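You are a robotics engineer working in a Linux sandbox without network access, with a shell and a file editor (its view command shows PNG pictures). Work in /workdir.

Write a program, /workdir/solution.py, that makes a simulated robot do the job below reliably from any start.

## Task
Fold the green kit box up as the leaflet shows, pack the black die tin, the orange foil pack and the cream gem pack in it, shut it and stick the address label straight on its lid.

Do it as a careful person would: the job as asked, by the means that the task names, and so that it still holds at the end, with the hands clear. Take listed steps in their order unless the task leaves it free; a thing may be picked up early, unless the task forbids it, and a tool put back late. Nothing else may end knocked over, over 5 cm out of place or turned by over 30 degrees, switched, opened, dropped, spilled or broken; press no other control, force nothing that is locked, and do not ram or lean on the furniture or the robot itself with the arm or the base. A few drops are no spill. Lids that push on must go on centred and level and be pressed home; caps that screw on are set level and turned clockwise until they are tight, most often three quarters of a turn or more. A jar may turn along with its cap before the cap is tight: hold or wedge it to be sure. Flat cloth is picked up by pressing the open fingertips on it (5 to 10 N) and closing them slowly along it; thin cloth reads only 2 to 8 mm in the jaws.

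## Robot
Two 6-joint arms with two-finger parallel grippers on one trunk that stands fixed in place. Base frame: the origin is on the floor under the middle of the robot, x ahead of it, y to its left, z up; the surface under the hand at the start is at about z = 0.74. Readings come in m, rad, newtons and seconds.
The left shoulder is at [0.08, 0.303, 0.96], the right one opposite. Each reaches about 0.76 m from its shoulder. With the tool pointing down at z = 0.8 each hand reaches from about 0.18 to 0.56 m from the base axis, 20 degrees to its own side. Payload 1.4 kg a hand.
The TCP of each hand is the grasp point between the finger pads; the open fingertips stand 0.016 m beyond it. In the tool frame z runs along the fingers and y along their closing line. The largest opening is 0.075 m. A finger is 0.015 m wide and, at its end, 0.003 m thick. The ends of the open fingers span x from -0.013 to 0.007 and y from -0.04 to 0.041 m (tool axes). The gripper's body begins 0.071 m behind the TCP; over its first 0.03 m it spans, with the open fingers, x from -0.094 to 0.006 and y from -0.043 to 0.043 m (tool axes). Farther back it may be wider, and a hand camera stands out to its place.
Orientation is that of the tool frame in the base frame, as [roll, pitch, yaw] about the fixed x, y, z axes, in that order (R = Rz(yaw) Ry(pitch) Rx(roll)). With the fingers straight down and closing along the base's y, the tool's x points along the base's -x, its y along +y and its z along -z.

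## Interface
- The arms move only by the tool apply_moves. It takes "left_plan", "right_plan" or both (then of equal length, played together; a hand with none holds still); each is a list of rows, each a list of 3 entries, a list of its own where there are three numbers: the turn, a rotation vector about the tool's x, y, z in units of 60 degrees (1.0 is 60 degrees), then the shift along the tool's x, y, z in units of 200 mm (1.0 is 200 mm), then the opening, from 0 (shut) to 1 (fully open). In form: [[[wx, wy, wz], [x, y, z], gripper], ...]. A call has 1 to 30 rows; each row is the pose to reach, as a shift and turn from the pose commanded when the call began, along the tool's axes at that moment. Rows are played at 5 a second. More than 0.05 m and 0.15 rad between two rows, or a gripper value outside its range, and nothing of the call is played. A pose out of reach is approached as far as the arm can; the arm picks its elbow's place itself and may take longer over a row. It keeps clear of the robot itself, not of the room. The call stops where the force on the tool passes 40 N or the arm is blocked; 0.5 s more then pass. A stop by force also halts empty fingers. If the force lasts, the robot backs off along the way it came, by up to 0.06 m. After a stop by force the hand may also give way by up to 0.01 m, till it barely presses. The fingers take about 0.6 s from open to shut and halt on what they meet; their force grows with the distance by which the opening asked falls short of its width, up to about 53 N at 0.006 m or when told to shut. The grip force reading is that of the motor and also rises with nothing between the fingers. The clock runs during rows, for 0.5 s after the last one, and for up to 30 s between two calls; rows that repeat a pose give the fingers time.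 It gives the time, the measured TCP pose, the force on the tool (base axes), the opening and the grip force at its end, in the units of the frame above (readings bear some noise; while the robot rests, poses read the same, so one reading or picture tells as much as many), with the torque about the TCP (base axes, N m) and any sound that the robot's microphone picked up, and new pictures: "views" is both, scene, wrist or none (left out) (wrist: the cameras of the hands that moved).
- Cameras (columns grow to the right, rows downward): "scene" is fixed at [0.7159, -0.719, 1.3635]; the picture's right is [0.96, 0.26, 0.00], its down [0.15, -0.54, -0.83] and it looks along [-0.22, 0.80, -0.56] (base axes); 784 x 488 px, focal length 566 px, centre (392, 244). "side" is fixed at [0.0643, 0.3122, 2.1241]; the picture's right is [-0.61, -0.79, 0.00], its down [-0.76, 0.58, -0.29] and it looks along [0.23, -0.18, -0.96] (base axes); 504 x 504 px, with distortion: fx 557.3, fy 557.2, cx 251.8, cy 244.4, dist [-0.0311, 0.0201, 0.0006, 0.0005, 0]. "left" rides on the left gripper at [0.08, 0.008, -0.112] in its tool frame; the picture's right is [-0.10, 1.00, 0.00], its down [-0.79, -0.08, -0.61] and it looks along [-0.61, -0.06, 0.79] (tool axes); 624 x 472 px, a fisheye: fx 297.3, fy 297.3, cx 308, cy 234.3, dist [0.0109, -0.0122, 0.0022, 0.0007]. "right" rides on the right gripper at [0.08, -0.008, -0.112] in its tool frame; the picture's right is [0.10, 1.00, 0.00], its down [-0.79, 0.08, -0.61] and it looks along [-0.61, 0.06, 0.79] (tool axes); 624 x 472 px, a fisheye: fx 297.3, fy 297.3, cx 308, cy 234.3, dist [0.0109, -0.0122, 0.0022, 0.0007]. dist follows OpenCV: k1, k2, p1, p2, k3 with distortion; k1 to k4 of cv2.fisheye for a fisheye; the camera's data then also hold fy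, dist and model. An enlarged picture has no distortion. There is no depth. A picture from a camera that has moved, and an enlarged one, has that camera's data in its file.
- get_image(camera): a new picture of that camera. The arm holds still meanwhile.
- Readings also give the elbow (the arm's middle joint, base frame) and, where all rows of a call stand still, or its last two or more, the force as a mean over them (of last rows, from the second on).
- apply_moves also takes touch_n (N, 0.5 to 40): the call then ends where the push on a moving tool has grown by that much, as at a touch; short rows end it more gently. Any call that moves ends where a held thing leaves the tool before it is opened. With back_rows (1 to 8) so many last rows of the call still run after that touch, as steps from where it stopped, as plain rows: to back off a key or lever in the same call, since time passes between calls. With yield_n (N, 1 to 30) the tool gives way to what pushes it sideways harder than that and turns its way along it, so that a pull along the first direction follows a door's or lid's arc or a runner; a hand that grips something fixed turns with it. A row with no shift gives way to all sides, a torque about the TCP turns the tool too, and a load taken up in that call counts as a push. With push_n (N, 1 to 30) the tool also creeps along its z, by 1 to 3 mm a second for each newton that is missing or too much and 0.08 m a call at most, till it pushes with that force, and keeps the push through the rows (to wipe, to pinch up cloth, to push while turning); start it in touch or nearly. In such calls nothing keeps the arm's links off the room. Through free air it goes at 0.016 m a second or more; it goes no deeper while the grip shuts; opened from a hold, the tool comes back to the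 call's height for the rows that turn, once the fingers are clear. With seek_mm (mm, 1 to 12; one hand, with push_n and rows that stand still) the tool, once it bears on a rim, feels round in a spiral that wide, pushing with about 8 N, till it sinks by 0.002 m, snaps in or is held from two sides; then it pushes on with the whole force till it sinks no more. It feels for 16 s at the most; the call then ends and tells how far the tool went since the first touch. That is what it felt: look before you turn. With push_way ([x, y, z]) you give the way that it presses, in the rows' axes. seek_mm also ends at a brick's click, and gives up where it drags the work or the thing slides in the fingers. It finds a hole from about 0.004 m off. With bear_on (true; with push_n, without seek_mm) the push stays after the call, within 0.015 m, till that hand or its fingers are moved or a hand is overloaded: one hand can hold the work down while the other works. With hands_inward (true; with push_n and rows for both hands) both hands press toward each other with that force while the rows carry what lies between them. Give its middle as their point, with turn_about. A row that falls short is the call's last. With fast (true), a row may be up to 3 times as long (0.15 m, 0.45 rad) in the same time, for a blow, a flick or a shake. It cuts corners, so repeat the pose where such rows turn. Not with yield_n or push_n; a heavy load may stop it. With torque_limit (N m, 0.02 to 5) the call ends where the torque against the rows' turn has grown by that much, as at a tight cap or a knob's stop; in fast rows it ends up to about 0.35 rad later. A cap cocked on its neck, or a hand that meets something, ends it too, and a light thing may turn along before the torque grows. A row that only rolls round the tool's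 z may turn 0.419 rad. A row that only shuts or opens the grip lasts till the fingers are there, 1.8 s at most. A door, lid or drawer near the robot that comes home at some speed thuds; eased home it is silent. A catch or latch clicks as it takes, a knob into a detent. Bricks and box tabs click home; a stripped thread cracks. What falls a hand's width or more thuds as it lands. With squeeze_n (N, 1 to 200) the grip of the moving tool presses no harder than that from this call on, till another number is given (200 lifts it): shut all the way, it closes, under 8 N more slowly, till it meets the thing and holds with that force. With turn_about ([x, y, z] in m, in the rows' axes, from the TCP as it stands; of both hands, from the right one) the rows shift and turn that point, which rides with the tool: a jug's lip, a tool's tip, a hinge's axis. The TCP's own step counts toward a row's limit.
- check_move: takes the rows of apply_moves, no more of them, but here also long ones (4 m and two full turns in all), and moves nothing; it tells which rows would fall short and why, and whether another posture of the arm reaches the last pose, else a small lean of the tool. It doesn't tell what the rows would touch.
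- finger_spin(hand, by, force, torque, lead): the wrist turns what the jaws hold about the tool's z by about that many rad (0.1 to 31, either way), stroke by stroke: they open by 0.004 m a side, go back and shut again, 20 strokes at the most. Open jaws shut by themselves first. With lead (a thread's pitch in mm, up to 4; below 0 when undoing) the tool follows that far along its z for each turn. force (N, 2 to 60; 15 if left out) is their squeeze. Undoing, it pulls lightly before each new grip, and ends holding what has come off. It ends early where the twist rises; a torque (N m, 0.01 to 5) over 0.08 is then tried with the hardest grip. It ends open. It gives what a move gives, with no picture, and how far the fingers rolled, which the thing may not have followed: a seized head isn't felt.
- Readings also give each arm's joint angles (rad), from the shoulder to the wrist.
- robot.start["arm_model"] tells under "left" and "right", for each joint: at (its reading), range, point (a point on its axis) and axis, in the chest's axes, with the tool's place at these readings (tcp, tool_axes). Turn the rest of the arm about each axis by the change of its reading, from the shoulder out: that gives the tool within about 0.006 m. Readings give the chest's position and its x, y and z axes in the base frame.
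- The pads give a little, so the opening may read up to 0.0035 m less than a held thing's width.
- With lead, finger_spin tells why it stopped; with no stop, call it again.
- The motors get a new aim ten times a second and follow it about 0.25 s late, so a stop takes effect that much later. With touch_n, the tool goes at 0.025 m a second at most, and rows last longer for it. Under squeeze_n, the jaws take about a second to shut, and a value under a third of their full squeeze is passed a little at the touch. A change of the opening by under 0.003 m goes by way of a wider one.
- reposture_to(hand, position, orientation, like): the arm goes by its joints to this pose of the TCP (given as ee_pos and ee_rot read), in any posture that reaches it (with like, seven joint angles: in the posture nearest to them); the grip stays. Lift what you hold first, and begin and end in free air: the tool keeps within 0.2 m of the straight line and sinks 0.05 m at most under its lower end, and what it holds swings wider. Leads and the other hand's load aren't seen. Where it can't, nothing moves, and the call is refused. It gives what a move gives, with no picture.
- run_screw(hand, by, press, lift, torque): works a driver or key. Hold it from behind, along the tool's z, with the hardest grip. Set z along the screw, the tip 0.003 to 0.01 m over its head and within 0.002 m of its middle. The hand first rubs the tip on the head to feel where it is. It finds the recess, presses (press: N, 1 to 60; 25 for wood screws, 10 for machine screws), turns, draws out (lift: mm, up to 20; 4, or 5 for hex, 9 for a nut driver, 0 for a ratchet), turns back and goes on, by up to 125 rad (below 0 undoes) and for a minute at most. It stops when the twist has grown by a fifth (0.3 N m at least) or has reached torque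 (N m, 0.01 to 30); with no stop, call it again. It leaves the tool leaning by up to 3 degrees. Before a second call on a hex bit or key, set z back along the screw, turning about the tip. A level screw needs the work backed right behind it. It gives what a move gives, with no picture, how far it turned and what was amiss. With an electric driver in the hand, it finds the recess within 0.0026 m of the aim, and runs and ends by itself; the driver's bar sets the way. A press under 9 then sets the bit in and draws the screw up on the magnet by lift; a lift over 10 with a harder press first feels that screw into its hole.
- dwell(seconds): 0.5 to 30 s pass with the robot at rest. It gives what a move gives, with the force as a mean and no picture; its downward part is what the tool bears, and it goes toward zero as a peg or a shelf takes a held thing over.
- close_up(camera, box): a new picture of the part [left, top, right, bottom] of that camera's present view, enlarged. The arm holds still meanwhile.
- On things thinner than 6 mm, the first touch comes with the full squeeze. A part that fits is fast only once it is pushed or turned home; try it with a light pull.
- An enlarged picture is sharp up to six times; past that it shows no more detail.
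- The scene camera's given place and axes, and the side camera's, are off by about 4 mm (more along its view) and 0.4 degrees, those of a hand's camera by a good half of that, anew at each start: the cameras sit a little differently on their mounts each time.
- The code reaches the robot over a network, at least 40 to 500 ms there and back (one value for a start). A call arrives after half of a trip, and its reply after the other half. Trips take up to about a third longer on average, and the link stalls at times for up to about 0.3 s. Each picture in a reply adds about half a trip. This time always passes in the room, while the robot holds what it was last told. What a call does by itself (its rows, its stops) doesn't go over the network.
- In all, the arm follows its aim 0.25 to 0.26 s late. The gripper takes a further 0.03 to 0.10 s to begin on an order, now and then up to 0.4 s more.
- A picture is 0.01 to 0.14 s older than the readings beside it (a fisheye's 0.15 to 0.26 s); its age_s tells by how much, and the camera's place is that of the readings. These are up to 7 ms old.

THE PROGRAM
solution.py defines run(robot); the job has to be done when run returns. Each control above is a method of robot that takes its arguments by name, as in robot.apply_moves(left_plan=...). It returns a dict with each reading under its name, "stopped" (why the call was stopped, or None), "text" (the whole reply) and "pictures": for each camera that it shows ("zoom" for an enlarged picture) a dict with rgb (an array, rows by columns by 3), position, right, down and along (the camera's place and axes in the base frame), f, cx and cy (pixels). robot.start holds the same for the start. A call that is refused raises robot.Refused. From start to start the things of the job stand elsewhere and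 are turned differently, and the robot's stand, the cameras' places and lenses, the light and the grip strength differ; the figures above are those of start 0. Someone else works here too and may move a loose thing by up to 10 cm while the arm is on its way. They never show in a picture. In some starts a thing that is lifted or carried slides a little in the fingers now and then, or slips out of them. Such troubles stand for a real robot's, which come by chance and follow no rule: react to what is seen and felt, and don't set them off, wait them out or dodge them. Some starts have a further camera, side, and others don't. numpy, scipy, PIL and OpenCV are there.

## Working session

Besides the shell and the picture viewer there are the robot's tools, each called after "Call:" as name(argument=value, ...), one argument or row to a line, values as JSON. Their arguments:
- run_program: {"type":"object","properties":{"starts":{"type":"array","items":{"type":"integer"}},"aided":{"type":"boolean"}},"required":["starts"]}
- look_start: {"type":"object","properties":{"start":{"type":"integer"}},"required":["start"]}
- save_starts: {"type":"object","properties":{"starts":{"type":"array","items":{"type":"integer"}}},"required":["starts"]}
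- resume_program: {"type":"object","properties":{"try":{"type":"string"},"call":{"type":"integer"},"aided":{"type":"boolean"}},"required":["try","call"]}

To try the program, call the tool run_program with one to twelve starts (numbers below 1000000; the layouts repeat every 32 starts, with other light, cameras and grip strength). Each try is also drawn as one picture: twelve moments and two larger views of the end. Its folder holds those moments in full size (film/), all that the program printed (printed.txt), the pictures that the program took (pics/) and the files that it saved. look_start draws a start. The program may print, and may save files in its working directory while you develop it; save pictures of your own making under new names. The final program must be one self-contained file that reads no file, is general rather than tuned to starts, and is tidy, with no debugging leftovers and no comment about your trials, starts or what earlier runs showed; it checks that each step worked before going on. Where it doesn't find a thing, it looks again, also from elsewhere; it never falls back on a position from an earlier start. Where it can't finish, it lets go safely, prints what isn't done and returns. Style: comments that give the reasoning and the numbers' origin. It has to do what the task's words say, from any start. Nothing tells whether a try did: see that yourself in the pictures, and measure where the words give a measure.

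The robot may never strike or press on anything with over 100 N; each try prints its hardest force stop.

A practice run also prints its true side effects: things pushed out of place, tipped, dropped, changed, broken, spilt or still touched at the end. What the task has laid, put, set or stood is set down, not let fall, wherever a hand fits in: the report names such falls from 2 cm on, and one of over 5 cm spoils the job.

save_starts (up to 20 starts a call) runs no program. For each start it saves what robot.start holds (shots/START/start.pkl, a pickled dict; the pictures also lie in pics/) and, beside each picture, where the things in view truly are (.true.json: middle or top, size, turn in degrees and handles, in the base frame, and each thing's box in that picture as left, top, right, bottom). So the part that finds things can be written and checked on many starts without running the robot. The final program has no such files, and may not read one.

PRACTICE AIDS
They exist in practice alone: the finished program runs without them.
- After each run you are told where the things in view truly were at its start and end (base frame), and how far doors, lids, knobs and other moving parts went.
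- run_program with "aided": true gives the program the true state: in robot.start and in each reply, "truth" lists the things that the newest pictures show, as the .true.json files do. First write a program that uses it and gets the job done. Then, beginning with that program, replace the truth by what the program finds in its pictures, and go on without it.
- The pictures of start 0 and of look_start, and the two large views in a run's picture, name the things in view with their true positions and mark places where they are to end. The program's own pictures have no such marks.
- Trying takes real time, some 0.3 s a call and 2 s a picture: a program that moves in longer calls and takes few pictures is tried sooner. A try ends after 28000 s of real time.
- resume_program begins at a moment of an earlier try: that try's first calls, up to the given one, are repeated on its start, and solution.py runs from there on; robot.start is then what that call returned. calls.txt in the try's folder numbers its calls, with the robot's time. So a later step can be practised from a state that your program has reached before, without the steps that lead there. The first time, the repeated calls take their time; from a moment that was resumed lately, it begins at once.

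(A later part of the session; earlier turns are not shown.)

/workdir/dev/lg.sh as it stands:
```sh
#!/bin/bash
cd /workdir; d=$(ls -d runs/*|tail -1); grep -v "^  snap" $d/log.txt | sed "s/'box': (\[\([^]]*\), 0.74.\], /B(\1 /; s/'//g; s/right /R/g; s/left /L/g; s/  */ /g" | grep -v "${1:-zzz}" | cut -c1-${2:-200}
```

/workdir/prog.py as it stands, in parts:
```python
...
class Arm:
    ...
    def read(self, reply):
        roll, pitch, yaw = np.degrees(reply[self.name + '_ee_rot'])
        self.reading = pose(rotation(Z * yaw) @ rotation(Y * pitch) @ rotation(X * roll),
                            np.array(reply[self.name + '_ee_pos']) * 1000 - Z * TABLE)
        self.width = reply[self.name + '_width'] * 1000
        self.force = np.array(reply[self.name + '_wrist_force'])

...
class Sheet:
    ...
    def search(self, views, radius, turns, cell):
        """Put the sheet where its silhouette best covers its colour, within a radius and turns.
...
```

```bash
cd /workdir; cat src/6_pack.py src/7_shut.py
```

```text
BOARD = 9  # the height of the board that the goods lie on
HALF_TURN = flat_pose(0, 0, 180)


class Good:
    """One of the goods: its model, and where and how it goes into the box.

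    The jaws close across its width. The hand's bulk is on the side away from its camera, so
    the hand is pitched to clear the side wall; lean tilts it toward the robot, or away, so
    that the thick roots of the fingers pass the back and the front wall. It is lowered by
    slide to the left of its spot, so that it pushes a neighbour aside and does not land on it.
    """

    def __init__(self, name, size, has_colour, squeeze, spot, pitches, lean, slide=0):
        self.name, self.size, self.squeeze = name, size, squeeze
        self.spot, self.pitches, self.lean, self.slide = spot, pitches, lean, slide
        # Rounded edges take about 1.5 mm off its outline.
        self.model, self.seen = slab(size[0] - 1.5, size[1] - 1.5, size[2], has_colour, is_ground), False

    def is_in(self, arm):
        return abs(arm.width + 1 - self.size[1]) < 4  # the pads give about a mm

    def corners(self, place):
        return carry(place, [(*corner, z) for corner in self.model.outlines[0] for z in (0, self.size[2])])


def kit_goods():
    """Side by side they leave room for the fingers, and for the wings and the flap at the walls."""
    return [Good('die tin', (95, 52, 16), is_tin, 50, (25, -16), (16, 34), -6),
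            Good('foil pack', (110, 34, 18), is_foil, 30, (18, 38), (16, 34), 17),
            Good('gem pack', (44, 60, 16), is_gem, 30, (-50, -12), (8, 20), -5, 11)]


class Packing(Folding):
    """Laying the goods on the box's floor, with the left hand."""

    def pack_goods(self):
        self.park(self.right, x=260)
        for good in kit_goods():
            self.pack(good)
        self.rest()

    def pack(self, good):
        for _ in range(6):
            try:
                self.find_good(good)
                corners = carry(inverse(self.box.place), good.corners(good.model.place))
                # The wings come down 84 mm from the middle, the flap 55 mm in front of it.
                if (abs(corners - (0, 3, 30)) < (82, 58, 38)).all():
                    return
                self.lay(good, self.pick(good))
            except (Blocked, Dropped):
                self.put_back(good)
        raise Unfinished(f'the {good.name} is not in the box')

    def put_back(self, good):
        """After a mishap, open the jaws; if they still hold the good, first take it back."""
        arm = self.left
        if good.is_in(arm) and arm.goal.width == 0:
            grasp = good.grasp.but(width=0)
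            self.go({arm: self.way_to(grasp.shifted(Z * 15))})
            self.go({arm: [grasp]}, step=5)
        wide = arm.goal.but(width=min(JAWS, arm.width + 8))
        self.go({arm: [wide, wide, self.over(wide)]}, squeeze_n=200)
        self.rig.sync(arm)

    def spot_good(self, good, view, near, radius):
        """Search round a spot; tells if the good's colour, size and edges are there."""
        model, before, fits = good.model, good.model.place, []
        for model.around in (is_lining, is_dull, is_ground):
            model.place = flat_pose(*near, 0, BOARD / 2)
            score, found = model.search([view], radius, range(0, 180, 6), 3), model.place
            for turn in (0, 90) if score > 0.45 else ():  # with its sides the gem pack looks square
                model.place = found @ flat_pose(0, 0, turn)
                share, count, _ = model.fit([view], np.array([1, 1, 8, 8, 8, 5]),
                                            reaches=(16, 12, 8, 5, 3, 2), cover=self.box)
                # A like-coloured part of another good comes to a sum of 1.2 at most.
                if share + score > 1.23 and count > 16 and -8 < model.place[2, 3] < 26:
                    fits.append((share + score, model.place, model.around))
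        if not fits:
            model.place = before
            return False
        _, place, model.around = max(fits, key=lambda fit: fit[0])
        # One picture tells the height to about 4 mm; what the good lies on tells it better.
        beside = view.colours(carry(place, good.corners(np.eye(4))[None, ::2] * 1.25))[0]
        height = (place[2, 3] if place[2, 3] > 16 else 0 if is_wood(beside).sum() > 2
                  else 3 if is_card(beside).sum() > 1 else BOARD)
        ray = place[:3, 3] - view.eye
        centre = view.eye + ray * (height - view.eye[2]) / ray[2]
        model.place = flat_pose(*centre[:2], yaw_of(place), height)
        model.fit([view], LYING * 3, reaches=(5, 3, 2), cover=self.box)
        good.seen = True
        return True

    def gate(self):
        """Left of the box, clear of its wing: the hand turns only outside of this pose."""
        return self.at((-240, -10, 110), (-16, 0), -X, None)

    def find_good(self, good):
        """Look where the good was last, then over the left of the table and into the box."""
        arm, box = self.left, self.box.place[:2, 3]
        spots = [(400, 420), (260, 330), (260, 500), (500, 320), (460, 520), (370, 250), (560, 430), (340, 560), box]
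        for x, y in [good.model.place[:2, 3]] + spots if good.seen else spots:
            # In the box glare and shade are strong, and change with the angle of view.
            in_box = y - box[1] < 200
            goals = ([self.at((good.spot[0] + along, -20, 125), (-12, -6), -X) for along in (0, 40, -40)]
                     if in_box else [self.overlook(arm, (x, y))])
            for goal in goals:
                self.go({arm: self.way_to(goal)}, rest=1)
                views = self.views() if in_box else [self.rig.view('left')]
                if in_box:
                    self.track(views, {})
                if self.spot_good(good, views[0], (x, y), 180):
                    return
        raise Unfinished(f'the {good.name} is nowhere to be seen')

    def way_to(self, goal):
        """The left hand's path to a goal, through the gate if just one end is over the box."""
        path = self.travel(self.left, goal)
        inside = [carry(inverse(self.box.place), end.tool[:3, 3])[0] > -150 for end in path[:2]]
        return path[:1] + [self.gate()] * int(inside[0] != inside[1]) + path[1:]

    def plan_grasp(self, good):
        """The grasp in reach that is most like the hand's pose in the box."""
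        least, most = good.pitches
        choices = []
        for place in (good.model.place, good.model.place @ HALF_TURN):
            for pitch in range(least - 8, most + 9, 4):
                for roll in range(-12, 13, 3):
                    grasp = aim(place, (-1, 0, 3 + abs(sin(roll)) * good.size[1] / 6), (-pitch, roll), -X,
                                min(JAWS, good.size[1] + 22), (6, 0, 16))
                    camera = carry(grasp.tool, (105, 0, -130))  # is to stay 80 mm from the trunk
                    cost = (abs(pitch - least) + 3 * abs(roll) + 3 * max(0, least - pitch, pitch - most)
                            + max(0, TRUNK + 80 - camera[0]))
                    choices.append((cost, grasp))
        for _, grasp in sorted(choices, key=lambda choice: choice[0]):
            bulk = (part[2 * len(FINGER_BALLS):] for part in self.left.balls(grasp))
            # The balls are about 15 mm larger than the parts that they cover.
            if (self.left.reaches(grasp, grasp.shifted(Z * 50)) and self.box.overlap(*bulk) < 15
                    and self.clears_wall(self.left, grasp)):
                return grasp
        raise Unfinished(f'the {good.name} is out of reach')

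    def pick(self, good):
        """Take the good up; gives its pose in the tool's frame."""
        arm = self.left
        for _ in range(4):  # it may be moved while the hand is on its way
            grasp, before = self.plan_grasp(good), good.model.place
            self.go({arm: self.way_to(grasp.shifted(Z * 50))}, rest=1)
            if not self.spot_good(good, self.rig.view('left'), before[:2, 3], 120):
                self.find_good(good)
            elif norm(good.model.place[:2, 3] - before[:2, 3]) < 15:
                break
        grasp = good.grasp = self.plan_grasp(good)
        self.go({arm: [grasp.shifted(Z * 25), grasp]}, step=12)
        self.go({arm: [grasp.but(width=0)]}, squeeze_n=good.squeeze)
        if not good.is_in(arm):
            raise Blocked(f'the jaws missed the {good.name}')
        # The pads square the good to themselves, and centre it between them.
        held = inverse(arm.tool) @ good.model.place
        held = held @ HALF_TURN if held[0, 0] > 0 else held
        pitch = atan(held[2, 0], -held[0, 0])
        return pose(rotation(Y * (180 + pitch)), held[:3, 3] * (1, 0, 1))

    def lay(self, good, held):
        arm, (x, y), wide = self.left, good.spot, good.size[1] + 5

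        def there(z, part=1, along=x - good.slide):
            # Where the hand cannot be pitched as it needs, the good comes down on one end first.
            pitch = atan(held[2, 0], -held[0, 0])
            tilt = rotation(X * good.lean * part) @ rotation(Y * (pitch - np.clip(pitch, *good.pitches)))
            spot = pose(tilt, (along, y * part - 10 * (1 - part), 0))
            spot[2, 3] = 3 + z - good.corners(spot)[:, 2].min()
            return Goal(self.box.place @ spot @ inverse(held), 0)

        self.go({arm: [self.over(arm.goal, 40)]}, rest=1, carrying=True)
        held = self.in_hand(good, held)
        self.go({arm: [self.over(arm.goal, 100), there(95, 0, -240), there(90, 0, x)]}, rest=1, carrying=True)
        held = self.in_hand(good, held)
        self.go({arm: [there(55, 0.5), there(20)]}, carrying=True)
        self.go({arm: [there(5), there(4, along=x), there(1, along=x)]}, step=5)
        if self.miss(arm)[2] > 7:
            raise Blocked(f'the {good.name} does not come down on the floor')
        good.model.place = self.box.place @ flat_pose(x, y, 0, 3)
        self.go({arm: [arm.goal.but(width=wide)]}, squeeze_n=200)
        self.go({arm: [there(z, part, x).but(width=wide) for z, part in ((25, 1), (60, 0.5), (100, 0))]})

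    def in_hand(self, good, held):
        """See whether the good has slid or swung between the pads, which is all that it can do."""
        arm, view = self.left, self.rig.view('left')
        if not good.is_in(arm):
            raise Dropped(good.name)
        good.model.place = arm.tool @ held
        share, count, _ = good.model.fit([view], np.array([0.5, 5, 0.5, 12, 0.5, 2]), reaches=(24, 12, 8, 5, 3, 2))
        return inverse(arm.tool) @ good.model.place if share > 0.65 and count > 12 else held

BACK = 84.4  # the back wall's angle, as the locked side walls hold it


class Shutting(Packing):
    """Folding the lid's flap and wings and tucking them in."""

    def prepare_lid(self):
        """The flap's spring is to hold the lid shut, so it is folded only to about 62 degrees.

        Under 55 a finger that pushes it would slide off, with the lid giving way instead.
        """
        self.fold_till('flap', 57.5, self.fold_flap, 106)
        for side in (-1, 1):
            self.fold_till(sided(side, 'wing'), 85, lambda to: self.fold_wing(side, to), 154)

    def shut_lid(self):
        """A lid whose flap is not inside springs back to 60 degrees or less."""
        self.until('lid', 80, self.tuck_lid, 4)
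        self.angles.update({'back wall': BACK, 'lid': 180 - BACK, 'flap': 84})

    def lid_panel(self, name, back, lid, angle=0):
        return self.panel(name, {'back wall': back, 'lid': lid, **({} if name == 'lid' else {name: angle})})

    def fold_flap(self, to):
        """The left hand holds the lid while the right one bends the flap at its top."""
        arm, holder = self.right, self.left

        def held(back, lid, force=0):
            return self.at(carry(self.lid_panel('lid', back, lid), (-68, 188.5, 1.5)), (-70, 90 - back - lid), -X,
                           force=-Z * force)

        def at(angle, clear=3, push=1):
            flap = self.lid_panel('flap', 89, 0, angle)
            return self.at(carry(flap, (15, 298.2, -clear)), (50, -np.interp(angle, (0, 60), (8, 25))), X,
                           force=flap[:3, 2] * push * resistance(angle, 164, 48))

        right, near = self.box.place[:3, 0], -self.box.place[:3, 1]
        self.pinch(holder, held(self.angles['back wall'], self.angles['lid']), 44, 140, 95)
        self.go({holder: [held(89, 0, 6)]})
        self.go({arm: [self.over(arm.goal, 130), at(0, 20).shifted(right * 120 + near * 60),
                       at(0, 20).shifted(right * 100), at(0, 20)]})
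        for part in np.array_split(np.linspace(0, to, 10), 2):
            self.go({arm: [at(angle) for angle in part]})
        self.rig.wait(6)
        self.go({arm: [at(angle, push=0) for angle in np.linspace(to - 15, 55, 4)] + [at(55, 25, 0)]})
        self.go({arm: [arm.goal.shifted(right * 130), self.aside(arm)]})
        self.release(holder, 30, 100)
        self.rest({'flap': 62})

    def fold_wing(self, side, to):
        """Push a wing round, low on the lid, which gives a little; the other hand holds the box."""
        arm, name = self.arm(side), sided(side, 'wing')
        self.hold_front(self.arm(-side), 12, 38, 47, 50)
        back, lid = self.angles['back wall'], self.angles['lid']

        def at(angle, radius=48, clear=3, push=1, give=1):
            stages = (0, 15, 60, 90, 120, 170)
            wing = self.lid_panel(name, back + give * (np.interp(angle, stages, (back, 90, 90, 88, 84, 84)) - back),
                                  lid + give * np.interp(angle, stages, (0, 4, 3, 0, -2, -4)), angle)
            return self.at(carry(wing, (side * (86.8 + radius), 192.5, -clear)),
                           (side * 55, -np.interp(angle, (20, 90), (10, 45))), side * X,
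                           force=wing[:3, 2] * push * resistance(angle, 107, 48))

        self.go({arm: [self.over(arm.goal, 130), self.at((side * 185, -10, 135), (side * 40, 0), side * X),
                       at(0, 95, 18), at(0, 50, 18)]})
        for part in np.array_split(np.linspace(0, to, 14), 4):
            self.go({arm: [at(angle) for angle in part]})
        self.rig.wait(3)
        self.go({arm: [at(angle, push=0, give=0.3) for angle in np.linspace(to - 20, 75, 5)]
                 + [at(75, clear=50, push=0, give=0)]})
        self.release(self.arm(-side))
        self.rest({name: 92})

    def tuck_lid(self):
        """Lower the lid, and push its flap in behind the front wall on the way."""
        rest = np.clip(self.angles['flap'], 35, 70)
        self.lower_lid(rest)
        along = self.hold_side_wall()
        try:
            self.push_flap(rest, along)
            for part in ((80, 88), (94, 98)):
                self.go({self.left: [self.over_lid(along, lid) for lid in part]})
            self.rig.wait(5)
        finally:
            free = self.left.goal.but(force=(0, 0, 0))
            self.go({self.left: [free.shifted(Z * 5), free.shifted(Z * 70)]})
        self.angles['back wall'] = BACK
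        self.rest({'lid': 96})

    def lower_lid(self, rest):
        """The back of the right fingers draws the lid's upper edge toward the robot and down.

        They slope by about 45 degrees, so that the box neither slides nor tips.
        """
        def at(lid, push=1, clear=0):
            lean, force = np.interp(lid, (0, 57), (29, 20)), np.interp(lid, (0, 57), (3, 2))
            ahead = NEAR * cos(lean + 13) - Z * sin(lean + 13)  # their taper adds 13 degrees
            edge = carry(self.lid_panel('lid', BACK, lid), (60, 250.2, 0))
            contact = (6, 6.5 * fingertip(X, NEAR, 0)[1], TIP[2] - 29)
            return self.at(edge - ahead * clear, (52, -lean), X, 0, contact, ahead * force * push)

        arm, start = self.right, min(self.angles['lid'] + self.angles['back wall'] - BACK, 55)
        self.go({arm: self.travel(arm, at(start, 0, 18), 245)})
        self.go({arm: [at(start, 0)] + [at(lid) for lid in np.linspace(start, 57, 8)[1:]]}, step=20)
        self.look({'lid': 59})
        if self.angles['lid'] < 44:
            self.go({arm: [self.over(arm.goal, 245)]})
            raise Blocked('the lid has not come down')

    def over_lid(self, along, lid, force=26, z=0):
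        """The left hand's outer fingertip is on the side wall, its inner one on the lid at this angle."""
        slope, gap = 180 - BACK - lid, 74
        rise = 57.7 * sin(slope) / cos(slope) + 1.5 / cos(slope) - 1.9  # of the lid, 58 mm from its crease
        return self.at((along, 16, 72 + z), (-np.degrees(np.arcsin(rise / gap)), -8), NEAR, gap,
                       fingertip(NEAR, -X, gap, 2), -Z * force)

    def hold_side_wall(self):
        """The box slides at 3 N, so the left hand presses on it; gives the x at which it does.

        The same hand keeps the lid from springing up, and at last rolls it down.
        """
        arm, along = self.left, -93

        def at(force=0, z=0):
            return self.over_lid(along, 57, force, z)

        self.go({arm: self.travel(arm, at(z=20), 150)})
        for _ in range(3):  # the wall's top is 7 mm wide, and a push in free air would swing the tip off it
            self.go({arm: [at(z=3), at(z=-2)]}, step=6, rest=1)
            self.go({arm: [at(10), at(18), at(26)]})
            off = self.miss(arm)
            if off[2] > -8:
                return along
            self.go({arm: [at(z=20)]})
            along += 3 if off[0] < -6 else -3
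        self.go({arm: [at(z=70)]})
        raise Blocked('the left hand finds no hold on the side wall')

    def push_flap(self, rest, along, to=110, force=5.2):
        """Bend the flap till it clears the front wall, from 98 degrees on, and lower it behind that."""
        def at(lid, angle, force=0, clear=3, radius=43, x=-35):
            flap = self.lid_panel('flap', BACK, lid, angle)
            return self.at(carry(flap, (x, 250.2 + radius, -clear)), (52, -15), X, force=flap[:3, 2] * force)

        def lag():
            return self.miss(holder)[1] - self.miss(arm)[1]

        arm, holder = self.right, self.left
        self.go({arm: [arm.goal.but(force=(0, 0, 0)).shifted(Z * 35), at(55, rest, 0, 30, 16, 30), at(55, rest, 0, 26)]})
        self.go({arm: [at(55, angle, force * (angle - rest) / (to - rest)) for angle in np.linspace(rest, to, 7)]},
                step=15, rest=1)
        for _ in range(2):
            if lag() > 4:
                force += min(lag(), 7) / 3.5
                self.go({arm: [at(56, to, force)]}, rest=1)
        bent = lag() > -11  # a finger that has slid off the flap swings far ahead
        if bent:
            self.go({arm: [at(62, to, force), at(67, to, force), at(71, to - 3, force - 0.5)],
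                     holder: [self.over_lid(along, lid) for lid in (64, 70, 75)]})
        self.go({arm: [at(70, 100, 0, 20), at(66, 100, 0, 30).shifted(Z * 20), self.aside(arm, 200, -80, 140)]})
        self.look({'lid': 70})
        if self.angles['flap'] < 75:  # it lies on the wall; pressing on would spoil both creases
            raise Blocked('the flap has missed the box')
```

```bash
cd /workdir; cat src/8_label.py src/9_run.py; cat dev/full.py; cat sm.sh lg.sh; ls runs | tail -30
```

```text
LID_MIDDLE = flat_pose(0, 7, 90, 70.5)  # the label's place on the shut lid, in the box's frame
LAYING = 30  # the slope of the label's held end while the rest is laid down


class Labelling(Shutting):
    """Peeling the label off its feeder and laying it on the lid, with the right hand."""

    def stick_label(self):
        for _ in range(4):
            held = None
            with suppress(Blocked):
                held = self.label_in_hand(self.peel_label())
            if held is not None:
                self.lay_label(held)
                return
            self.release(self.right, 44)
            self.rest()
        raise Unfinished('the label does not stay in the fingers')

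    def spot_label(self, near):
        """Search round a spot at the feeder's height, with the right hand's camera."""
        label, view = self.label, self.rig.view('right')
        label.place = flat_pose(*near[:2], -90, FEEDER[2])
        label.angles.update(middle=0, free=0)
        score = label.search([view], 150, range(-88, 90, 4), 3)
        share, count, _ = label.fit([view], LYING * 6, reaches=(10, 6, 4, 3, 2))
        if score > 0.35 and share > 0.7 and count > 25:
            self.feeder = label.place
            return True
        return False

    def find_label(self):
        for spot in (self.feeder[:2, 3], (430, -300), (430, -450), (340, -370)):
            self.go({self.right: self.travel(self.right, self.overlook(self.right, spot, 165), 150)})
            if self.spot_label(spot):
                return
        raise Unfinished('the label is nowhere to be seen')

    @staticmethod
    def holding(frame, held, slope, y, z, width=0):
        """The goal at which the label's held third, on the lower pad, has its crease at this place."""
        third = frame @ pose(rotation(-X * slope), (0, y, z)) @ pose(place=(0, 15, width / 2))
        return Goal(third @ inverse(held), width)

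    def plan_peel(self):
        """Choose a hold that is in reach at the feeder and at the lid: the label's pose in the tool.

        Where the feeder allows only the camera's other side, the box has to be turned to suit.
        """
        for _ in range(5):
            lid = self.box.place @ LID_MIDDLE
            for camera, slope, swing in ((-X, 50, 0), (-X, 50, 15), (-X, 50, 30), (-X, 50, -15), (-X, 58, 15),
                                         (-X, 58, 30), (X, 50, 0), (X, 50, -15), (X, 58, 0), (X, 58, -15)):
                held = inverse(aim(np.eye(4), (0, -33, 0), (swing, -90), camera).tool)
                if self.right.reaches(
                        *(self.holding(self.feeder, held, slope, *spot) for spot in ((-50, 15, 44), (-26, -32, 44), (7, 80))),
                        *(self.holding(lid, held, LAYING, *spot) for spot in ((-5, 55), (-15, 0), (-45, 5))), spare=6):
                    return held, slope
            self.turn_box(-15)
        raise Unfinished('the label is out of reach')

    def turn_box(self, turn):
        """Push the front wall's left end: the box then turns about a point right of its middle."""
        def at(angle, clear=0, force=0):
            frame = self.box.place @ twist(np.r_[Z * angle, 0, 0, 0], X * 45)
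            return aim(frame, (-80, -66 - clear, 45), (-15, -12), -X, force=Y * force)

        self.park(self.right)
        self.go({self.left: self.travel(self.left, at(0, 14))})
        self.go({self.left: [at(0)] + [at(angle, 0, 2) for angle in np.linspace(0, turn, 4)] + [at(turn, 20)]}, step=8)
        self.box.place = self.box.place @ twist(np.r_[Z * turn, 0, 0, 0], X * 45)
        self.rest()

    def peel_label(self):
        """Straddle the end that overhangs the feeder, bend it up, shut on it and lift it off."""
        def at(y, z, width=0):
            return self.holding(self.feeder, held, slope, y, z, width)

        def bent(angle, width):  # pushed along itself the label would jam, so follow its edge's arc
            return at(30 * (cos(slope) - cos(angle)) - 15, 30 * (sin(angle) - sin(slope)), width)

        def peeled(length, more=0):
            return at(length - 15 - length * cos(slope), length * sin(slope) + more)

        arm = self.right
        for _ in range(4):  # it may be moved while the hand is on its way
            (held, slope), before = self.plan_peel(), self.feeder
            self.go({arm: self.travel(arm, at(-50, 15, 44), 150)}, squeeze_n=200)
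            if not self.spot_label(before[:3, 3]):
                self.find_label()
            elif norm(difference(before, self.feeder)) < 12:
                break
        below = bent(0, 44).shifted(-Z * 9)
        self.go({arm: [below.backed(25), below]}, step=10)
        self.go({arm: [bent(slope * part, width) for part, width in (
            (0, 44), (0.25, 36), (0.5, 26), (0.75, 16), (1, 8), (1, 0))]}, step=5, rest=2)
        self.go({arm: [peeled(30), peeled(60), peeled(60, 35)]}, step=6)
        return held

    def label_in_hand(self, held):
        """Bring the label over the lid and see how it hangs in the jaws; None if it is not there."""
        arm, label = self.right, self.label
        self.go({arm: self.travel(arm, self.holding(self.box.place @ LID_MIDDLE, held, LAYING, -5, 65), 160)})
        for place in ((-125, 5, 150), (-90, -10, 170)):
            self.go({self.left: [self.at(place, (-15, 0))]}, rest=2)
            views = [self.rig.view('left'), self.rig.view('scene')]
            label.place = arm.tool @ held
            label.angles.update(middle=-7, free=-3)
            share, count, _ = label.fit(views, np.array([2, 1, 5, 6, 6, 1.5]), {'middle': 5, 'free': 3},
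                                        (20, 12, 8, 5, 3, 2))
            if share > 0.6 and count > 25:
                return inverse(arm.tool) @ label.place
        return None

    def lay_label(self, held):
        """Touch down its free end, lay it, and hold it with the other hand while the jaws slide out."""
        arm, helper, lid = self.right, self.left, self.box.place @ LID_MIDDLE
        end = carry(self.label.folded(self.label.angles)['free'], (0, 45, 0))
        _, y, z = (0, 45, 0) - rotation(-X * LAYING) @ (end + Y * 15)

        def at(y, z, width=0):
            return self.holding(lid, held, LAYING, y, z, width)

        self.go({arm: [at(y, z + 12)]}, rest=2)
        self.go({arm: [at(y, z - 1), at(-15, 1)]}, step=5)
        self.press_label(0, 8)
        self.go({arm: [at(-15, 1, 12)]}, rest=2)
        self.go({arm: [at(-45, 5, 12)]}, step=6)
        self.go({arm: [at(-60, 60, 12), self.aside(arm)]})
        for _ in range(2):
            for x, y in ((0, -32), (-16, -28), (16, -28), (16, 30), (-16, 30)):
                self.press_label(x, y)
            self.rest()
            if self.label_lies_flat():
                return
        raise Unfinished('the label does not lie flat and straight on the lid')

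    def press_label(self, x, y):
        arm = self.left
        goal = self.at(carry(LID_MIDDLE, (x, y, 0)), (-20, 0))
        self.go({arm: self.travel(arm, goal.shifted(Z * 20), 92)})
        with suppress(Blocked):  # a stop by force has pressed it too
            self.go({arm: [goal.shifted(Z * 3), goal.but(force=-Z * 9)]}, step=6, rest=2)

    def label_lies_flat(self):
        label, lid = self.label, self.box.place @ LID_MIDDLE
        label.place = lid
        label.angles.update(middle=0, free=0)
        share, _, _ = label.fit(self.views(), np.array([4, 1, 5, 6, 6, 1]), {'middle': 4, 'free': 4})
        off = difference(lid, label.place)
        return share > 0.6 and norm(off[:3]) < 6 and norm(off[3:]) < 15


class Job(Labelling):
    """The whole job, in the leaflet's order."""

    def work(self):
        steps = [('find the blank', self.survey),
                 ('turn it to face the robot', self.place_blank),
                 ('lift the edges of its sides', self.prise_sides),
                 ('raise the front wall', self.raise_front_wall),
                 ('turn in the ears', self.turn_in_ears),
                 ('raise the back wall and lock the right side', self.lock_right),
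                 ('lock the left side', self.lock_left),
                 ('pack the goods', self.pack_goods),
                 ('fold the flap and the wings', self.prepare_lid),
                 ('shut the lid', self.shut_lid),
                 ('stick the label on', self.stick_label)]
        for done, (_, step) in enumerate(steps):
            try:
                step()
            except (Unfinished, self.rig.robot.Refused) as reason:
                print(f'Stopped: {reason}.')
                print('Not done:', '; '.join(what for what, _ in steps[done:]))
                self.give_up()
                return
        print('The box is folded, packed, shut and labelled.')

    def give_up(self):
        try:
            self.back_off()
        except (Unfinished, self.rig.robot.Refused) as reason:
            print(f'The hands could not be drawn clear: {reason}.')


def run(robot):
    Job(robot).work()
import sys; sys.path[:0]=['/workdir','/workdir/dev']
from devjob import *
def run(robot): drive(robot,Dev,STEPS)
#!/bin/bash
# sm.sh N : one-screen summary of the newest N runs
for d in $(ls -d runs/* | tail -${1:-1}); do echo "## $d $(grep -c ' look ' $d/log.txt) looks, $(grep -c '^drag' $d/log.txt) drags; $(grep '^==' $d/log.txt | awk '{printf "%s:%s ",substr($2,1,8),$4}')"; grep -h 'STOP\|FAILED\|REFUSED\|^target\|^cal' $d/log.txt | cut -c1-${W:-230}; done
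#!/bin/bash
# lg.sh [from-step] : log of the newest run, short
d=${D:-$(ls -d runs/* | tail -1)}; if [ -n "$1" ]; then sed -n "/== $1/,\$p" $d/log.txt; else cat $d/log.txt; fi | grep -v "${V:- pinch \| release }" | cut -c1-${W:-200}
098_start19
098_start33
098_start39
098_start41
098_start42
098_start5
099_start12
099_start13
099_start16
099_start18
099_start3
099_start32
099_start33
099_start34
099_start36
099_start38
099_start5
099_start8
100_start16
100_start18
100_start32
100_start33
100_start44
100_start45
100_start5
100_start66
100_start67
100_start68
100_start73
100_start8
```

```bash
cd /workdir; D=runs/100_start16 W=260 ./lg.sh | tail -50; echo; D=runs/100_start73 W=220 ./lg.sh | tail -40; cat dev/devjob.py dev/ed.py
```

```text
 adjust 20 0.75
 adjust 22 0.71
cal True 5.7 s (-1.2,-0.3,12)
target (395,120,-90) edge 180 wall 736.0 label (326,-248) -130
target (395,120,-90) edge 180 wall 736.0 label (326,-248) -130
== survey call 49 t 42
drag 60 (-32,29)
 look 56 0.99 466 (439,132,-176) err (-1.7,2.9,11) 
drag 60 (-18,-4.4)
 look 63 0.97 442 (436,134,-151) err (-1.3,6.5,8.7) 
drag 0 (-68,-27)
 look 70 0.98 435 (392,113,-153) err (-2.1,7.0,7.9) 
drag 60 (-3.2,14)
 look 77 0.96 460 (379,116,-112) err (-2.1,9.0,1.3) 
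drag 44 (30,7.5)
 look 84 0.96 506 (385,111,-88) err (-1.3,9.2,-2.9) 
drag -3 (20,18)
 look 91 0.97 524 (400,123,-90) err (-1.1,9.4,-2.4) 
== place_blank call 91 t 110
  . 92 prise R (170,0,17) e(-1.3,0.3,1.4) r0 F(1,0,2) w74.4
  . 93 prise R (208,-0,1.5) e(1.3,-1.2,-2.6) r1 F(0,-0,19) w74.4
  . 94 prise R (208,-0,1.5) e(1.2,-1.3,-2.7) r0 F(0,-0,19) w68.4
  . 95 prise R (173,0,3) e(-1.3,0.3,-5.3) r10 F(-5,2,21) w58.6
  . 96 prise R (173,0,73) e(1.2,-1.8,-2.4) r1 F(-5,5,-1) w74.6
 look 101 0.96 672 (400,121,-90) err (-1.0,8.0,-2.4) Rinner -0/1
  . 102 prise R (170,0,17) e(-1.2,0.8,2.2) r1 F(0,-2,2) w74.4
  . 103 prise R (208,-0,1.5) e(1.4,-0.8,-3.1) r0 F(-3,3,20) w74.4
  . 104 prise R (208,-0,1.5) e(0.7,-1.5,-3) r1 F(0,-1,19) w68.2
  . 105 prise R (173,0,3) e(-2.4,1,-5.7) r9 F(-4,5,21) w58.3
  . 106 prise R (173,0,73) e(1.6,0.1,-0.3) r0 F(-4,6,-1) w74.9
 look 111 0.97 676 (400,119,-90) err (-1.2,9.2,-1.6) Rinner -0/1
  . 112 prise R (170,0,17) e(-0.9,-1.3,2.6) r0 F(-0,-1,2) w73.9
  . 113 prise R (208,-0,1.5) e(2.1,-1.7,-3) r0 F(-2,3,20) w73.9
  . 114 prise R (208,-0,1.5) e(2.2,-1.9,-3.1) r0 F(0,-2,19) w67.9
  . 115 prise R (173,-0,3) e(-0.8,0.5,-5.2) r9 F(-4,2,19) w59.3
  . 116 prise R (173,-0,73) e(-0.2,0.8,-2) r1 F(0,-0,-0) w74.9
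 look 121 0.96 671 (399,116,-90) err (-2.0,8.8,-2.1) Rinner 1/3
FAILED Unfinished('the right inner wall stays at 1 degrees and needs over 11') ['prise_sides:1359', 'until:1260']
== failed call 121 t 162

drag -8 (-2.1,3.1)
 look 91 0.95 459 (416,54,-86) err (0.9,-8.8,-3.3) 
drag -8 (-2.3,2.6)
 look 98 0.96 466 (416,53,-86) err (1.7,-8.2,-3.4) 
drag -7 (-2.5,3.7)
 look 105 0.96 464 (416,53,-86) err (1.7,-8.3,-3.4) 
drag -7 (-2.6,3.4)
 look 112 0.96 463 (416,54,-86) err (1.6,-8.7,-3.5) 
drag -7 (-2.2,2.8)
 look 119 0.95 464 (416,54,-86) err (1.6,-8.6,-3.3) 
drag -7 (-2.7,2.8)
 look 126 0.96 464 (416,53,-87) err (1.4,-8.2,-2.7) 
drag -7 (-2.0,3.6)
 look 133 0.96 463 (416,53,-87) err (1.4,-8.0,-2.7) 
drag -7 (-2.0,3.9)
 look 140 0.96 463 (416,53,-87) err (1.4,-8.3,-2.6) 
drag -7 (-2.1,3.4)
 look 147 0.96 464 (416,53,-87) err (1.3,-8.2,-2.7) 
drag -7 (-1.9,3.6)
 look 154 0.96 464 (416,53,-87) err (1.3,-8.2,-2.8) 
drag -7 (-1.8,3.7)
 look 161 0.96 463 (416,53,-87) err (1.3,-8.2,-3.0) 
drag -7 (-1.3,3.6)
 look 168 0.96 464 (416,53,-87) err (1.3,-8.3,-2.9) 
drag -7 (-1.6,3.4)
 look 175 0.95 462 (416,53,-87) err (1.2,-8.0,-3.6) 
drag -6 (-2.2,4.0)
 look 182 0.96 465 (416,53,-87) err (1.2,-7.9,-3.5) 
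drag -6 (-2.4,4.2)
 look 189 0.96 468 (416,53,-87) err (1.1,-7.8,-3.4) 
drag -6 (-2.4,4.4)
 look 196 0.95 463 (416,53,-87) err (1.1,-8.4,-2.6) 
drag -6 (-2.1,3.3)
 look 203 0.96 465 (416,53,-87) err (1.1,-8.4,-3.5) 
drag -6 (-2.4,3.2)
 look 210 0.96 465 (416,53,-87) err (1.0,-8.1,-2.7) 
drag -6 (-1.9,3.8)
 look 217 0.95 460 (416,53,-87) err (1.0,-8.1,-2.7) 
FAILED Unfinished('the blank could not be turned to face the robot') ['place_blank:1207']
== failed call 217 t 268
from hook import *
def f(v): return '('+','.join('%.0f'%x if abs(x)>=10 else '%.1f'%x for x in v)+')'
class Dev(Job):
    verbose=True
    def calibrate(s,views,scenes):
        record(s,'survey',views=views,scenes=scenes); t=time.time(); ok=super().calibrate(views,scenes); B,_=true_box(s.rig.robot.truth)
        print('cal',ok,round(time.time()-t,1),'s',f(difference(B,s.box.place)[2:5]) if B is not None else ''); return ok
    def adjust(s,sights,blank):
        m=super().adjust(sights,blank); print(' adjust',len(sights),round(m,2)); return m
    def workplace(s,yaws):
        t=super().workplace(yaws); print('target',f([*t[:2,3],yaw_of(t)]),'edge',s.near_edge,'wall',s.wall,'label',f(s.label.place[:2,3]),round(yaw_of(s.label.place))); return t
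    def drag(s,turn,shift):
        print('drag',round(turn),f(shift[:2])); s.verbose=False
        try: super().drag(turn,shift)
        finally: s.verbose=True
    def track(s,views,moved):
        record(s,'track',views=views,moved=moved); old=dict(s.angles); B0=s.box.place; r=super().track(views,moved)
        B,A=true_box(s.rig.robot.truth,s.rig.robot.n-len(views)+1)
        print(' look',s.rig.robot.n,'%.2f %d'%r[:2],f([*s.box.place[:2,3],yaw_of(s.box.place)]),'err',f(difference(B,s.box.place)[2:5]) if B is not None else '',
              ' '.join('%s %.0f/%s'%(short(k),v,'%.0f'%A[k] if k in A else '?') for k,v in s.angles.items() if k in moved or abs(v-old[k])>2.5 or abs(v-A.get(k,v))>3))
        return r
    def go(s,paths,**k):
        fr=k.pop('_frame',None) or sys._getframe(1)
        try: super().go(paths,**k)
        except Unfinished as e: print('  STOP',fr.f_code.co_name,fr.f_lineno,repr(e)[:150]); raise
        finally:
            if s.verbose and fr.f_code.co_name not in('park','survey'):
                B=s.box.place; o=''
                for a,p in paths.items():
                    g=p[-1]; q=carry(inverse(B)@g.tool,g.point)
                    o+=' %s %s e%s r%.0f F%s w%.1f'%(a.name[0].upper(),f(q),f(carry(inverse(B)@a.tool,g.point)-q),norm(difference(g.tool,a.tool)[:3]),f(np.round(B[:3,:3].T@a.force)),a.width)
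                print('  .',s.rig.robot.n,fr.f_code.co_name+o.replace('.0,',',').replace('.0)',')'))
    def peek(s,names='',cam='side'):
        n=s.rig.robot.n; s.rig.robot.get_image(camera=cam); B,A=true_box(s.rig.robot.truth,n+1)
        print('   peek',' '.join('%s %.0f'%(short(k),v) for k,v in A.items() if any(x in short(k) for x in names.split())),f([*B[:2,3],yaw_of(B)]) if B is not None else '')
        return A
    def zoom(s,p,half=110,cam='scene'):
        v=s.rig.view(cam); P=carry(s.box.place,p); x,y=v.pixels(P); r=half*v.lens['f']/norm(P-v.eye)
        s.rig.robot.close_up(camera=cam,box=[int(x-r),int(y-r*.75),int(x+r),int(y+r*.75)])
    def tr(s,good):
        k=[k for k in s.rig.robot.truth if k.endswith(good.name)]; t=s.rig.robot.truth[k[0]] if k else None
        if not t or t['n']<s.rig.robot.n-2: return 'unseen'
        c=carry(good.model.place,(0,0,good.size[2]/2)); return 'err '+f(c-(np.array(t['centre'])*1000-Z*740))+' %.1f'%((yaw_of(good.model.place)-t['yaw']+(90 if 'gem' in good.name else 0)+90)%180-90)
    def spot_good(s,good,views,near,radius):
        record(s,'good',views=[views],good=good.name,gplace=flat_pose(*near,0),radius=radius); r=super().spot_good(good,views,near,radius); P=good.model.place; Q=inverse(s.box.place)@P
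        print(' spot',s.rig.robot.n,good.name,r,f([*P[:3,3],yaw_of(P)]),'inbox'+f([*Q[:3,3],(yaw_of(Q)+90)%180-90]) if norm(Q[:2,3])<130 else '',s.tr(good)); return r
    def in_hand(s,good,held):
        h=super().in_hand(good,held); print(' in_hand',s.rig.robot.n,f(difference(s.left.tool@held,good.model.place)),f(difference(held,h)),'pitch %.0f'%atan(h[2,0],-h[0,0]),s.tr(good)); return h
    def ltr(s):
        s.rig.robot.get_image(camera='scene'); t=s.rig.robot.truth.get('address label'); B,_=true_box(s.rig.robot.truth,s.rig.robot.n)
        if t['n']<s.rig.robot.n or B is None: return 'unseen'
        return 'truth inbox '+f(carry(inverse(B),np.array(t['centre'])*1000-Z*740))+' yaw %.1f tilt %s z %s'%(wrap(t['yaw']-yaw_of(B)),t['tilt'],f(np.array(t['foot_top_z'])*1000-740))
    def fitlog(s):
        L=s.label
        def fit(views,*a,**k):
            record(s,'label',views=views,lplace=L.place); r=Sheet.fit(L,views,*a,**k); Q=inverse(s.box.place)@L.place
            print(' label',s.rig.robot.n,'%.2f %d'%r[:2],'inbox',f([*Q[:3,3],yaw_of(Q)]),f(list(L.angles.values())),s.ltr()); return r
        L.fit=fit
    def stick_label(s):
        s.fitlog()
        try: super().stick_label()
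        finally: del s.label.fit
    def plan_peel(s):
        h,sl=super().plan_peel(); print('peel',sl,f(h[:3,0])); return h,sl
    def label_in_hand(s,held):
        h=super().label_in_hand(held); print(' held',None if h is None else f(difference(held,h))); return h
    def tab(s,side,tag=''):
        k='right' if side>0 else 'left'; n=s.rig.robot.n
        for cam in(('left','right')[side<0],'scene','side'):
            try: s.rig.robot.get_image(camera=cam)
            except s.rig.robot.Refused: continue
            A=true_box(s.rig.robot.truth,n+1)[1]
            if all(k+' '+w in A for w in('outer wall','wall top','inner wall')): break
        o,t,i=(A.get(k+' '+w,np.nan) for w in('outer wall','wall top','inner wall')); a=s.arm(side)
        x=98.4+69*cos(o)+6.7*cos(o+t)+70.9*cos(o+t+i); z=1.5+69*sin(o)+6.7*sin(o+t)+70.9*sin(o+t+i)
        print('   tab',tag,'%.1f %.1f %.1f x %.1f z %.1f'%(o,t,i,x,z),'w %.1f'%a.width,'F',f(np.round(s.box.place[:3,:3].T@a.force)),'clicks',s.rig.clicks)
"""edit helpers: method(file,name,text) replaces a whole method; sub(file,old,new) must match once"""
import re,glob
def path(n): return glob.glob(f'/workdir/src/{n}_*.py')[0]
def sub(n,old,new,count=1):
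    p=path(n); s=open(p).read(); assert s.count(old)==count,(s.count(old),old); open(p,'w').write(s.replace(old,new))
def method(n,name,text):
    p=path(n); s=open(p).read(); m=re.search(rf'^    def {name}\(.*?(?=^    def |^    @|^\S|\Z)',s,re.S|re.M); assert m,name
    tail=re.search(r'\n*\Z',m[0])[0]
    open(p,'w').write(s[:m.start()]+(text.strip('\n')+tail if text else tail[2:])+s[m.end():])
```

```bash
cd /workdir; cat > /tmp/pr.py <<'E'
import glob,re
for d in sorted(glob.glob('runs/09[6-9]_*')+glob.glob('runs/100_*')):
    try: L=open(d+'/log.txt').read().splitlines()
    except: continue
    o=[]
    for i,l in enumerate(L):
        if ' look ' in l and re.search(r'[LR]inner',l) and i>5 and 'prise' in L[i-1] and '(173' in L[i-2].replace('(-17','(17').replace('(174','(173').replace('(172','(173'):
            a=re.search(r'prise (\w) \S+ e\((.*?)\) r(\d+) F\((.*?)\) w(\S+)',L[i-2]); b=re.search(r'e\((.*?)\) r\d+ F\((.*?)\) w(\S+)',L[i-3]); pos=re.search(r'\((\d+,\S+?)\) err \((.*?)\)',l)
            res=re.search(a[1]+r'inner (\S+)',l)
            o.append('%s %s %s e0(%s) w0 %s e(%s) r%s F(%s) w%s -> %s'%(d[5:],a[1],pos[1],b[1],b[3],a[2],a[3],a[4],a[5],res and res[1]))
    print('\n'.join(o))
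E
python /tmp/pr.py > /tmp/pr.txt; wc -l /tmp/pr.txt; awk '{split($NF,a,"/"); if (a[2]+0<12) print}' /tmp/pr.txt; echo; awk '{split($NF,a,"/"); if (a[2]+0>=12) print}' /tmp/pr.txt | tail -26
```

```text
61 /tmp/pr.txt


097_start6 R 389,-12,-88 e0(1.1,0.8,-2.9) w0 67.9 e(-2.6,1.2,-5.9) r1 F(1,1,16) w58.1 -> 2/3



098_start33 R 396,118,-90 e0(-0.4,0.2,-3.4) w0 68.4 e(-1.6,-1.2,-3) r10 F(4,-3,16) w63.2 -> 9/10
098_start33 L 402,116,-93 e0(-1.5,0.3,-1.9) w0 67.0 e(2.7,1.3,-3.9) r1 F(-0,-0,19) w58.4 -> 0/1


099_start16 R 399,118,-92 e0(1.4,-1.8,-3) w0 68.2 e(0.1,-1.5,-4.4) r8 F(-1,1,21) w63.1 -> 8/10


099_start33 L 395,114,-94 e0(-0.7,0.7,-1.8) w0 68.0 e(3.6,1.3,-4) r1 F(-1,-0,18) w58.0 -> 0/1
099_start33 L 395,116,-94 e0(-1,0.7,-1.6) w0 67.4 e(2.8,1.7,-3.9) r1 F(-2,-2,17) w58.6 -> 0/1

100_start16 R 400,121,-90 e0(1.2,-1.3,-2.7) w0 68.4 e(-1.3,0.3,-5.3) r10 F(-5,2,21) w58.6 -> -0/1
100_start16 R 400,119,-90 e0(0.7,-1.5,-3) w0 68.2 e(-2.4,1,-5.7) r9 F(-4,5,21) w58.3 -> -0/1
100_start16 R 399,116,-90 e0(2.2,-1.9,-3.1) w0 67.9 e(-0.8,0.5,-5.2) r9 F(-4,2,19) w59.3 -> 1/3





098_start12 L 391,66,-90 e0(-0.8,-0.4,-1.9) w0 67.4 e(0.8,0.2,-2.8) r1 F(2,4,22) w63.3 -> 15/16
098_start14 R 380,67,-89 e0(-0.1,1.6,-2.7) w0 68.2 e(-2.7,0.5,-4.2) r1 F(1,-1,18) w62.9 -> 14/15
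098_start15 R 414,25,-91 e0(0.8,1.4,-3.1) w0 67.1 e(-1.7,1.3,-4.4) r1 F(-2,4,17) w63.2 -> 14/16
098_start15 L 414,24,-91 e0(-1.3,-0.7,-1.7) w0 68.3 e(0.6,-0,-2.3) r0 F(-1,-0,21) w62.8 -> 14/15
098_start17 L 383,79,-90 e0(-0.4,-0.8,-1.8) w0 68.3 e(1.2,-0,-2.8) r0 F(1,3,17) w62.6 -> 15/15
098_start19 R 393,-5.3,-91 e0(1,0.3,-2.3) w0 68.6 e(-1.2,0.3,-3.7) r0 F(2,-1,17) w62.9 -> 14/15
098_start33 L 402,118,-93 e0(-0.9,1,-2) w0 67.6 e(0.5,1.6,-2.7) r1 F(-1,0,22) w63.6 -> 15/15
098_start39 R 381,89,-90 e0(0.7,0.6,-2.4) w0 67.3 e(-1.4,0.3,-3) r3 F(3,-1,20) w63.1 -> 12/14
098_start41 R 422,50,-89 e0(1.4,-0.3,-2.7) w0 68.8 e(-0.2,0.1,-3.2) r5 F(1,-1,18) w63.4 -> 14/13
098_start5 R 383,16,-91 e0(0.3,1.4,-2.3) w0 67.4 e(-2.4,0.7,-3.4) r1 F(3,-2,17) w63.5 -> 13/14
099_start12 R 391,65,-91 e0(1.1,-0.1,-2.5) w0 69.2 e(-0.9,1.2,-3.3) r0 F(4,-1,17) w63.1 -> 13/14
099_start12 L 391,65,-90 e0(-0.7,-0.4,-1.8) w0 67.6 e(0.7,0.3,-2.7) r1 F(-0,-1,21) w63.5 -> 14/16
099_start3 L 370,-23,-90 e0(-1.1,-2,-1.1) w0 68.8 e(1.6,-1.5,-2.8) r0 F(-2,-0,18) w63.0 -> 14/15
099_start34 R 375,-58,-89 e0(1.7,0.2,-1.7) w0 68.8 e(-1,0.4,-3.4) r0 F(2,-1,17) w62.8 -> 14/15
099_start36 L 385,-70,-89 e0(-2.6,0.8,-1.7) w0 68.3 e(0.2,-0,-2.8) r0 F(-2,-1,18) w62.7 -> 16/16
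099_start38 R 389,-12,-90 e0(1.8,2.3,-2.7) w0 68.3 e(0.4,2.3,-4) r1 F(2,-2,19) w63.4 -> 14/15
099_start8 L 393,-85,-90 e0(-1.4,-0.7,-1.2) w0 68.3 e(-0.1,-1.1,-1.5) r4 F(1,4,20) w63.5 -> 15/14
100_start18 R 375,61,-73 e0(1,0.9,-2.3) w0 68.1 e(-1.3,2,-3.6) r1 F(1,-1,20) w63.3 -> 14/16
100_start18 L 375,58,-73 e0(-2.3,0,-1.2) w0 67.7 e(0.6,0.4,-2.5) r1 F(-1,-1,20) w62.9 -> 14/15
100_start33 L 396,116,-94 e0(-1.1,-0.7,-2) w0 68.0 e(1.4,-0.3,-3.2) r1 F(-0,-0,23) w63.6 -> 14/14
100_start44 L 395,57,-87 e0(0.4,1.1,-1.1) w0 68.6 e(0.8,1.4,-2.4) r0 F(-1,0,20) w63.0 -> 15/15
100_start45 R 374,96,-90 e0(1.4,-1,-2.2) w0 68.0 e(-0.8,-0.8,-2.9) r2 F(-3,4,19) w63.3 -> 13/14
100_start45 L 374,94,-90 e0(-0.8,-0.4,-1.6) w0 66.8 e(1.8,0.6,-2) r1 F(-3,0,18) w63.8 -> 13/14
100_start66 L 378,-64,-88 e0(-1.8,0.7,-2.1) w0 67.8 e(0.7,0.6,-3.1) r1 F(-3,-2,17) w63.1 -> 13/14
100_start67 R 373,-23,-90 e0(0.9,-0.8,-2.6) w0 69.2 e(-0.3,0.5,-3.1) r0 F(3,-3,16) w63.1 -> 14/15
100_start8 L 395,-85,-89 e0(-1.8,-0.4,-0.8) w0 67.1 e(-0.4,0.3,-1.1) r4 F(1,4,22) w63.6 -> 14/14
```

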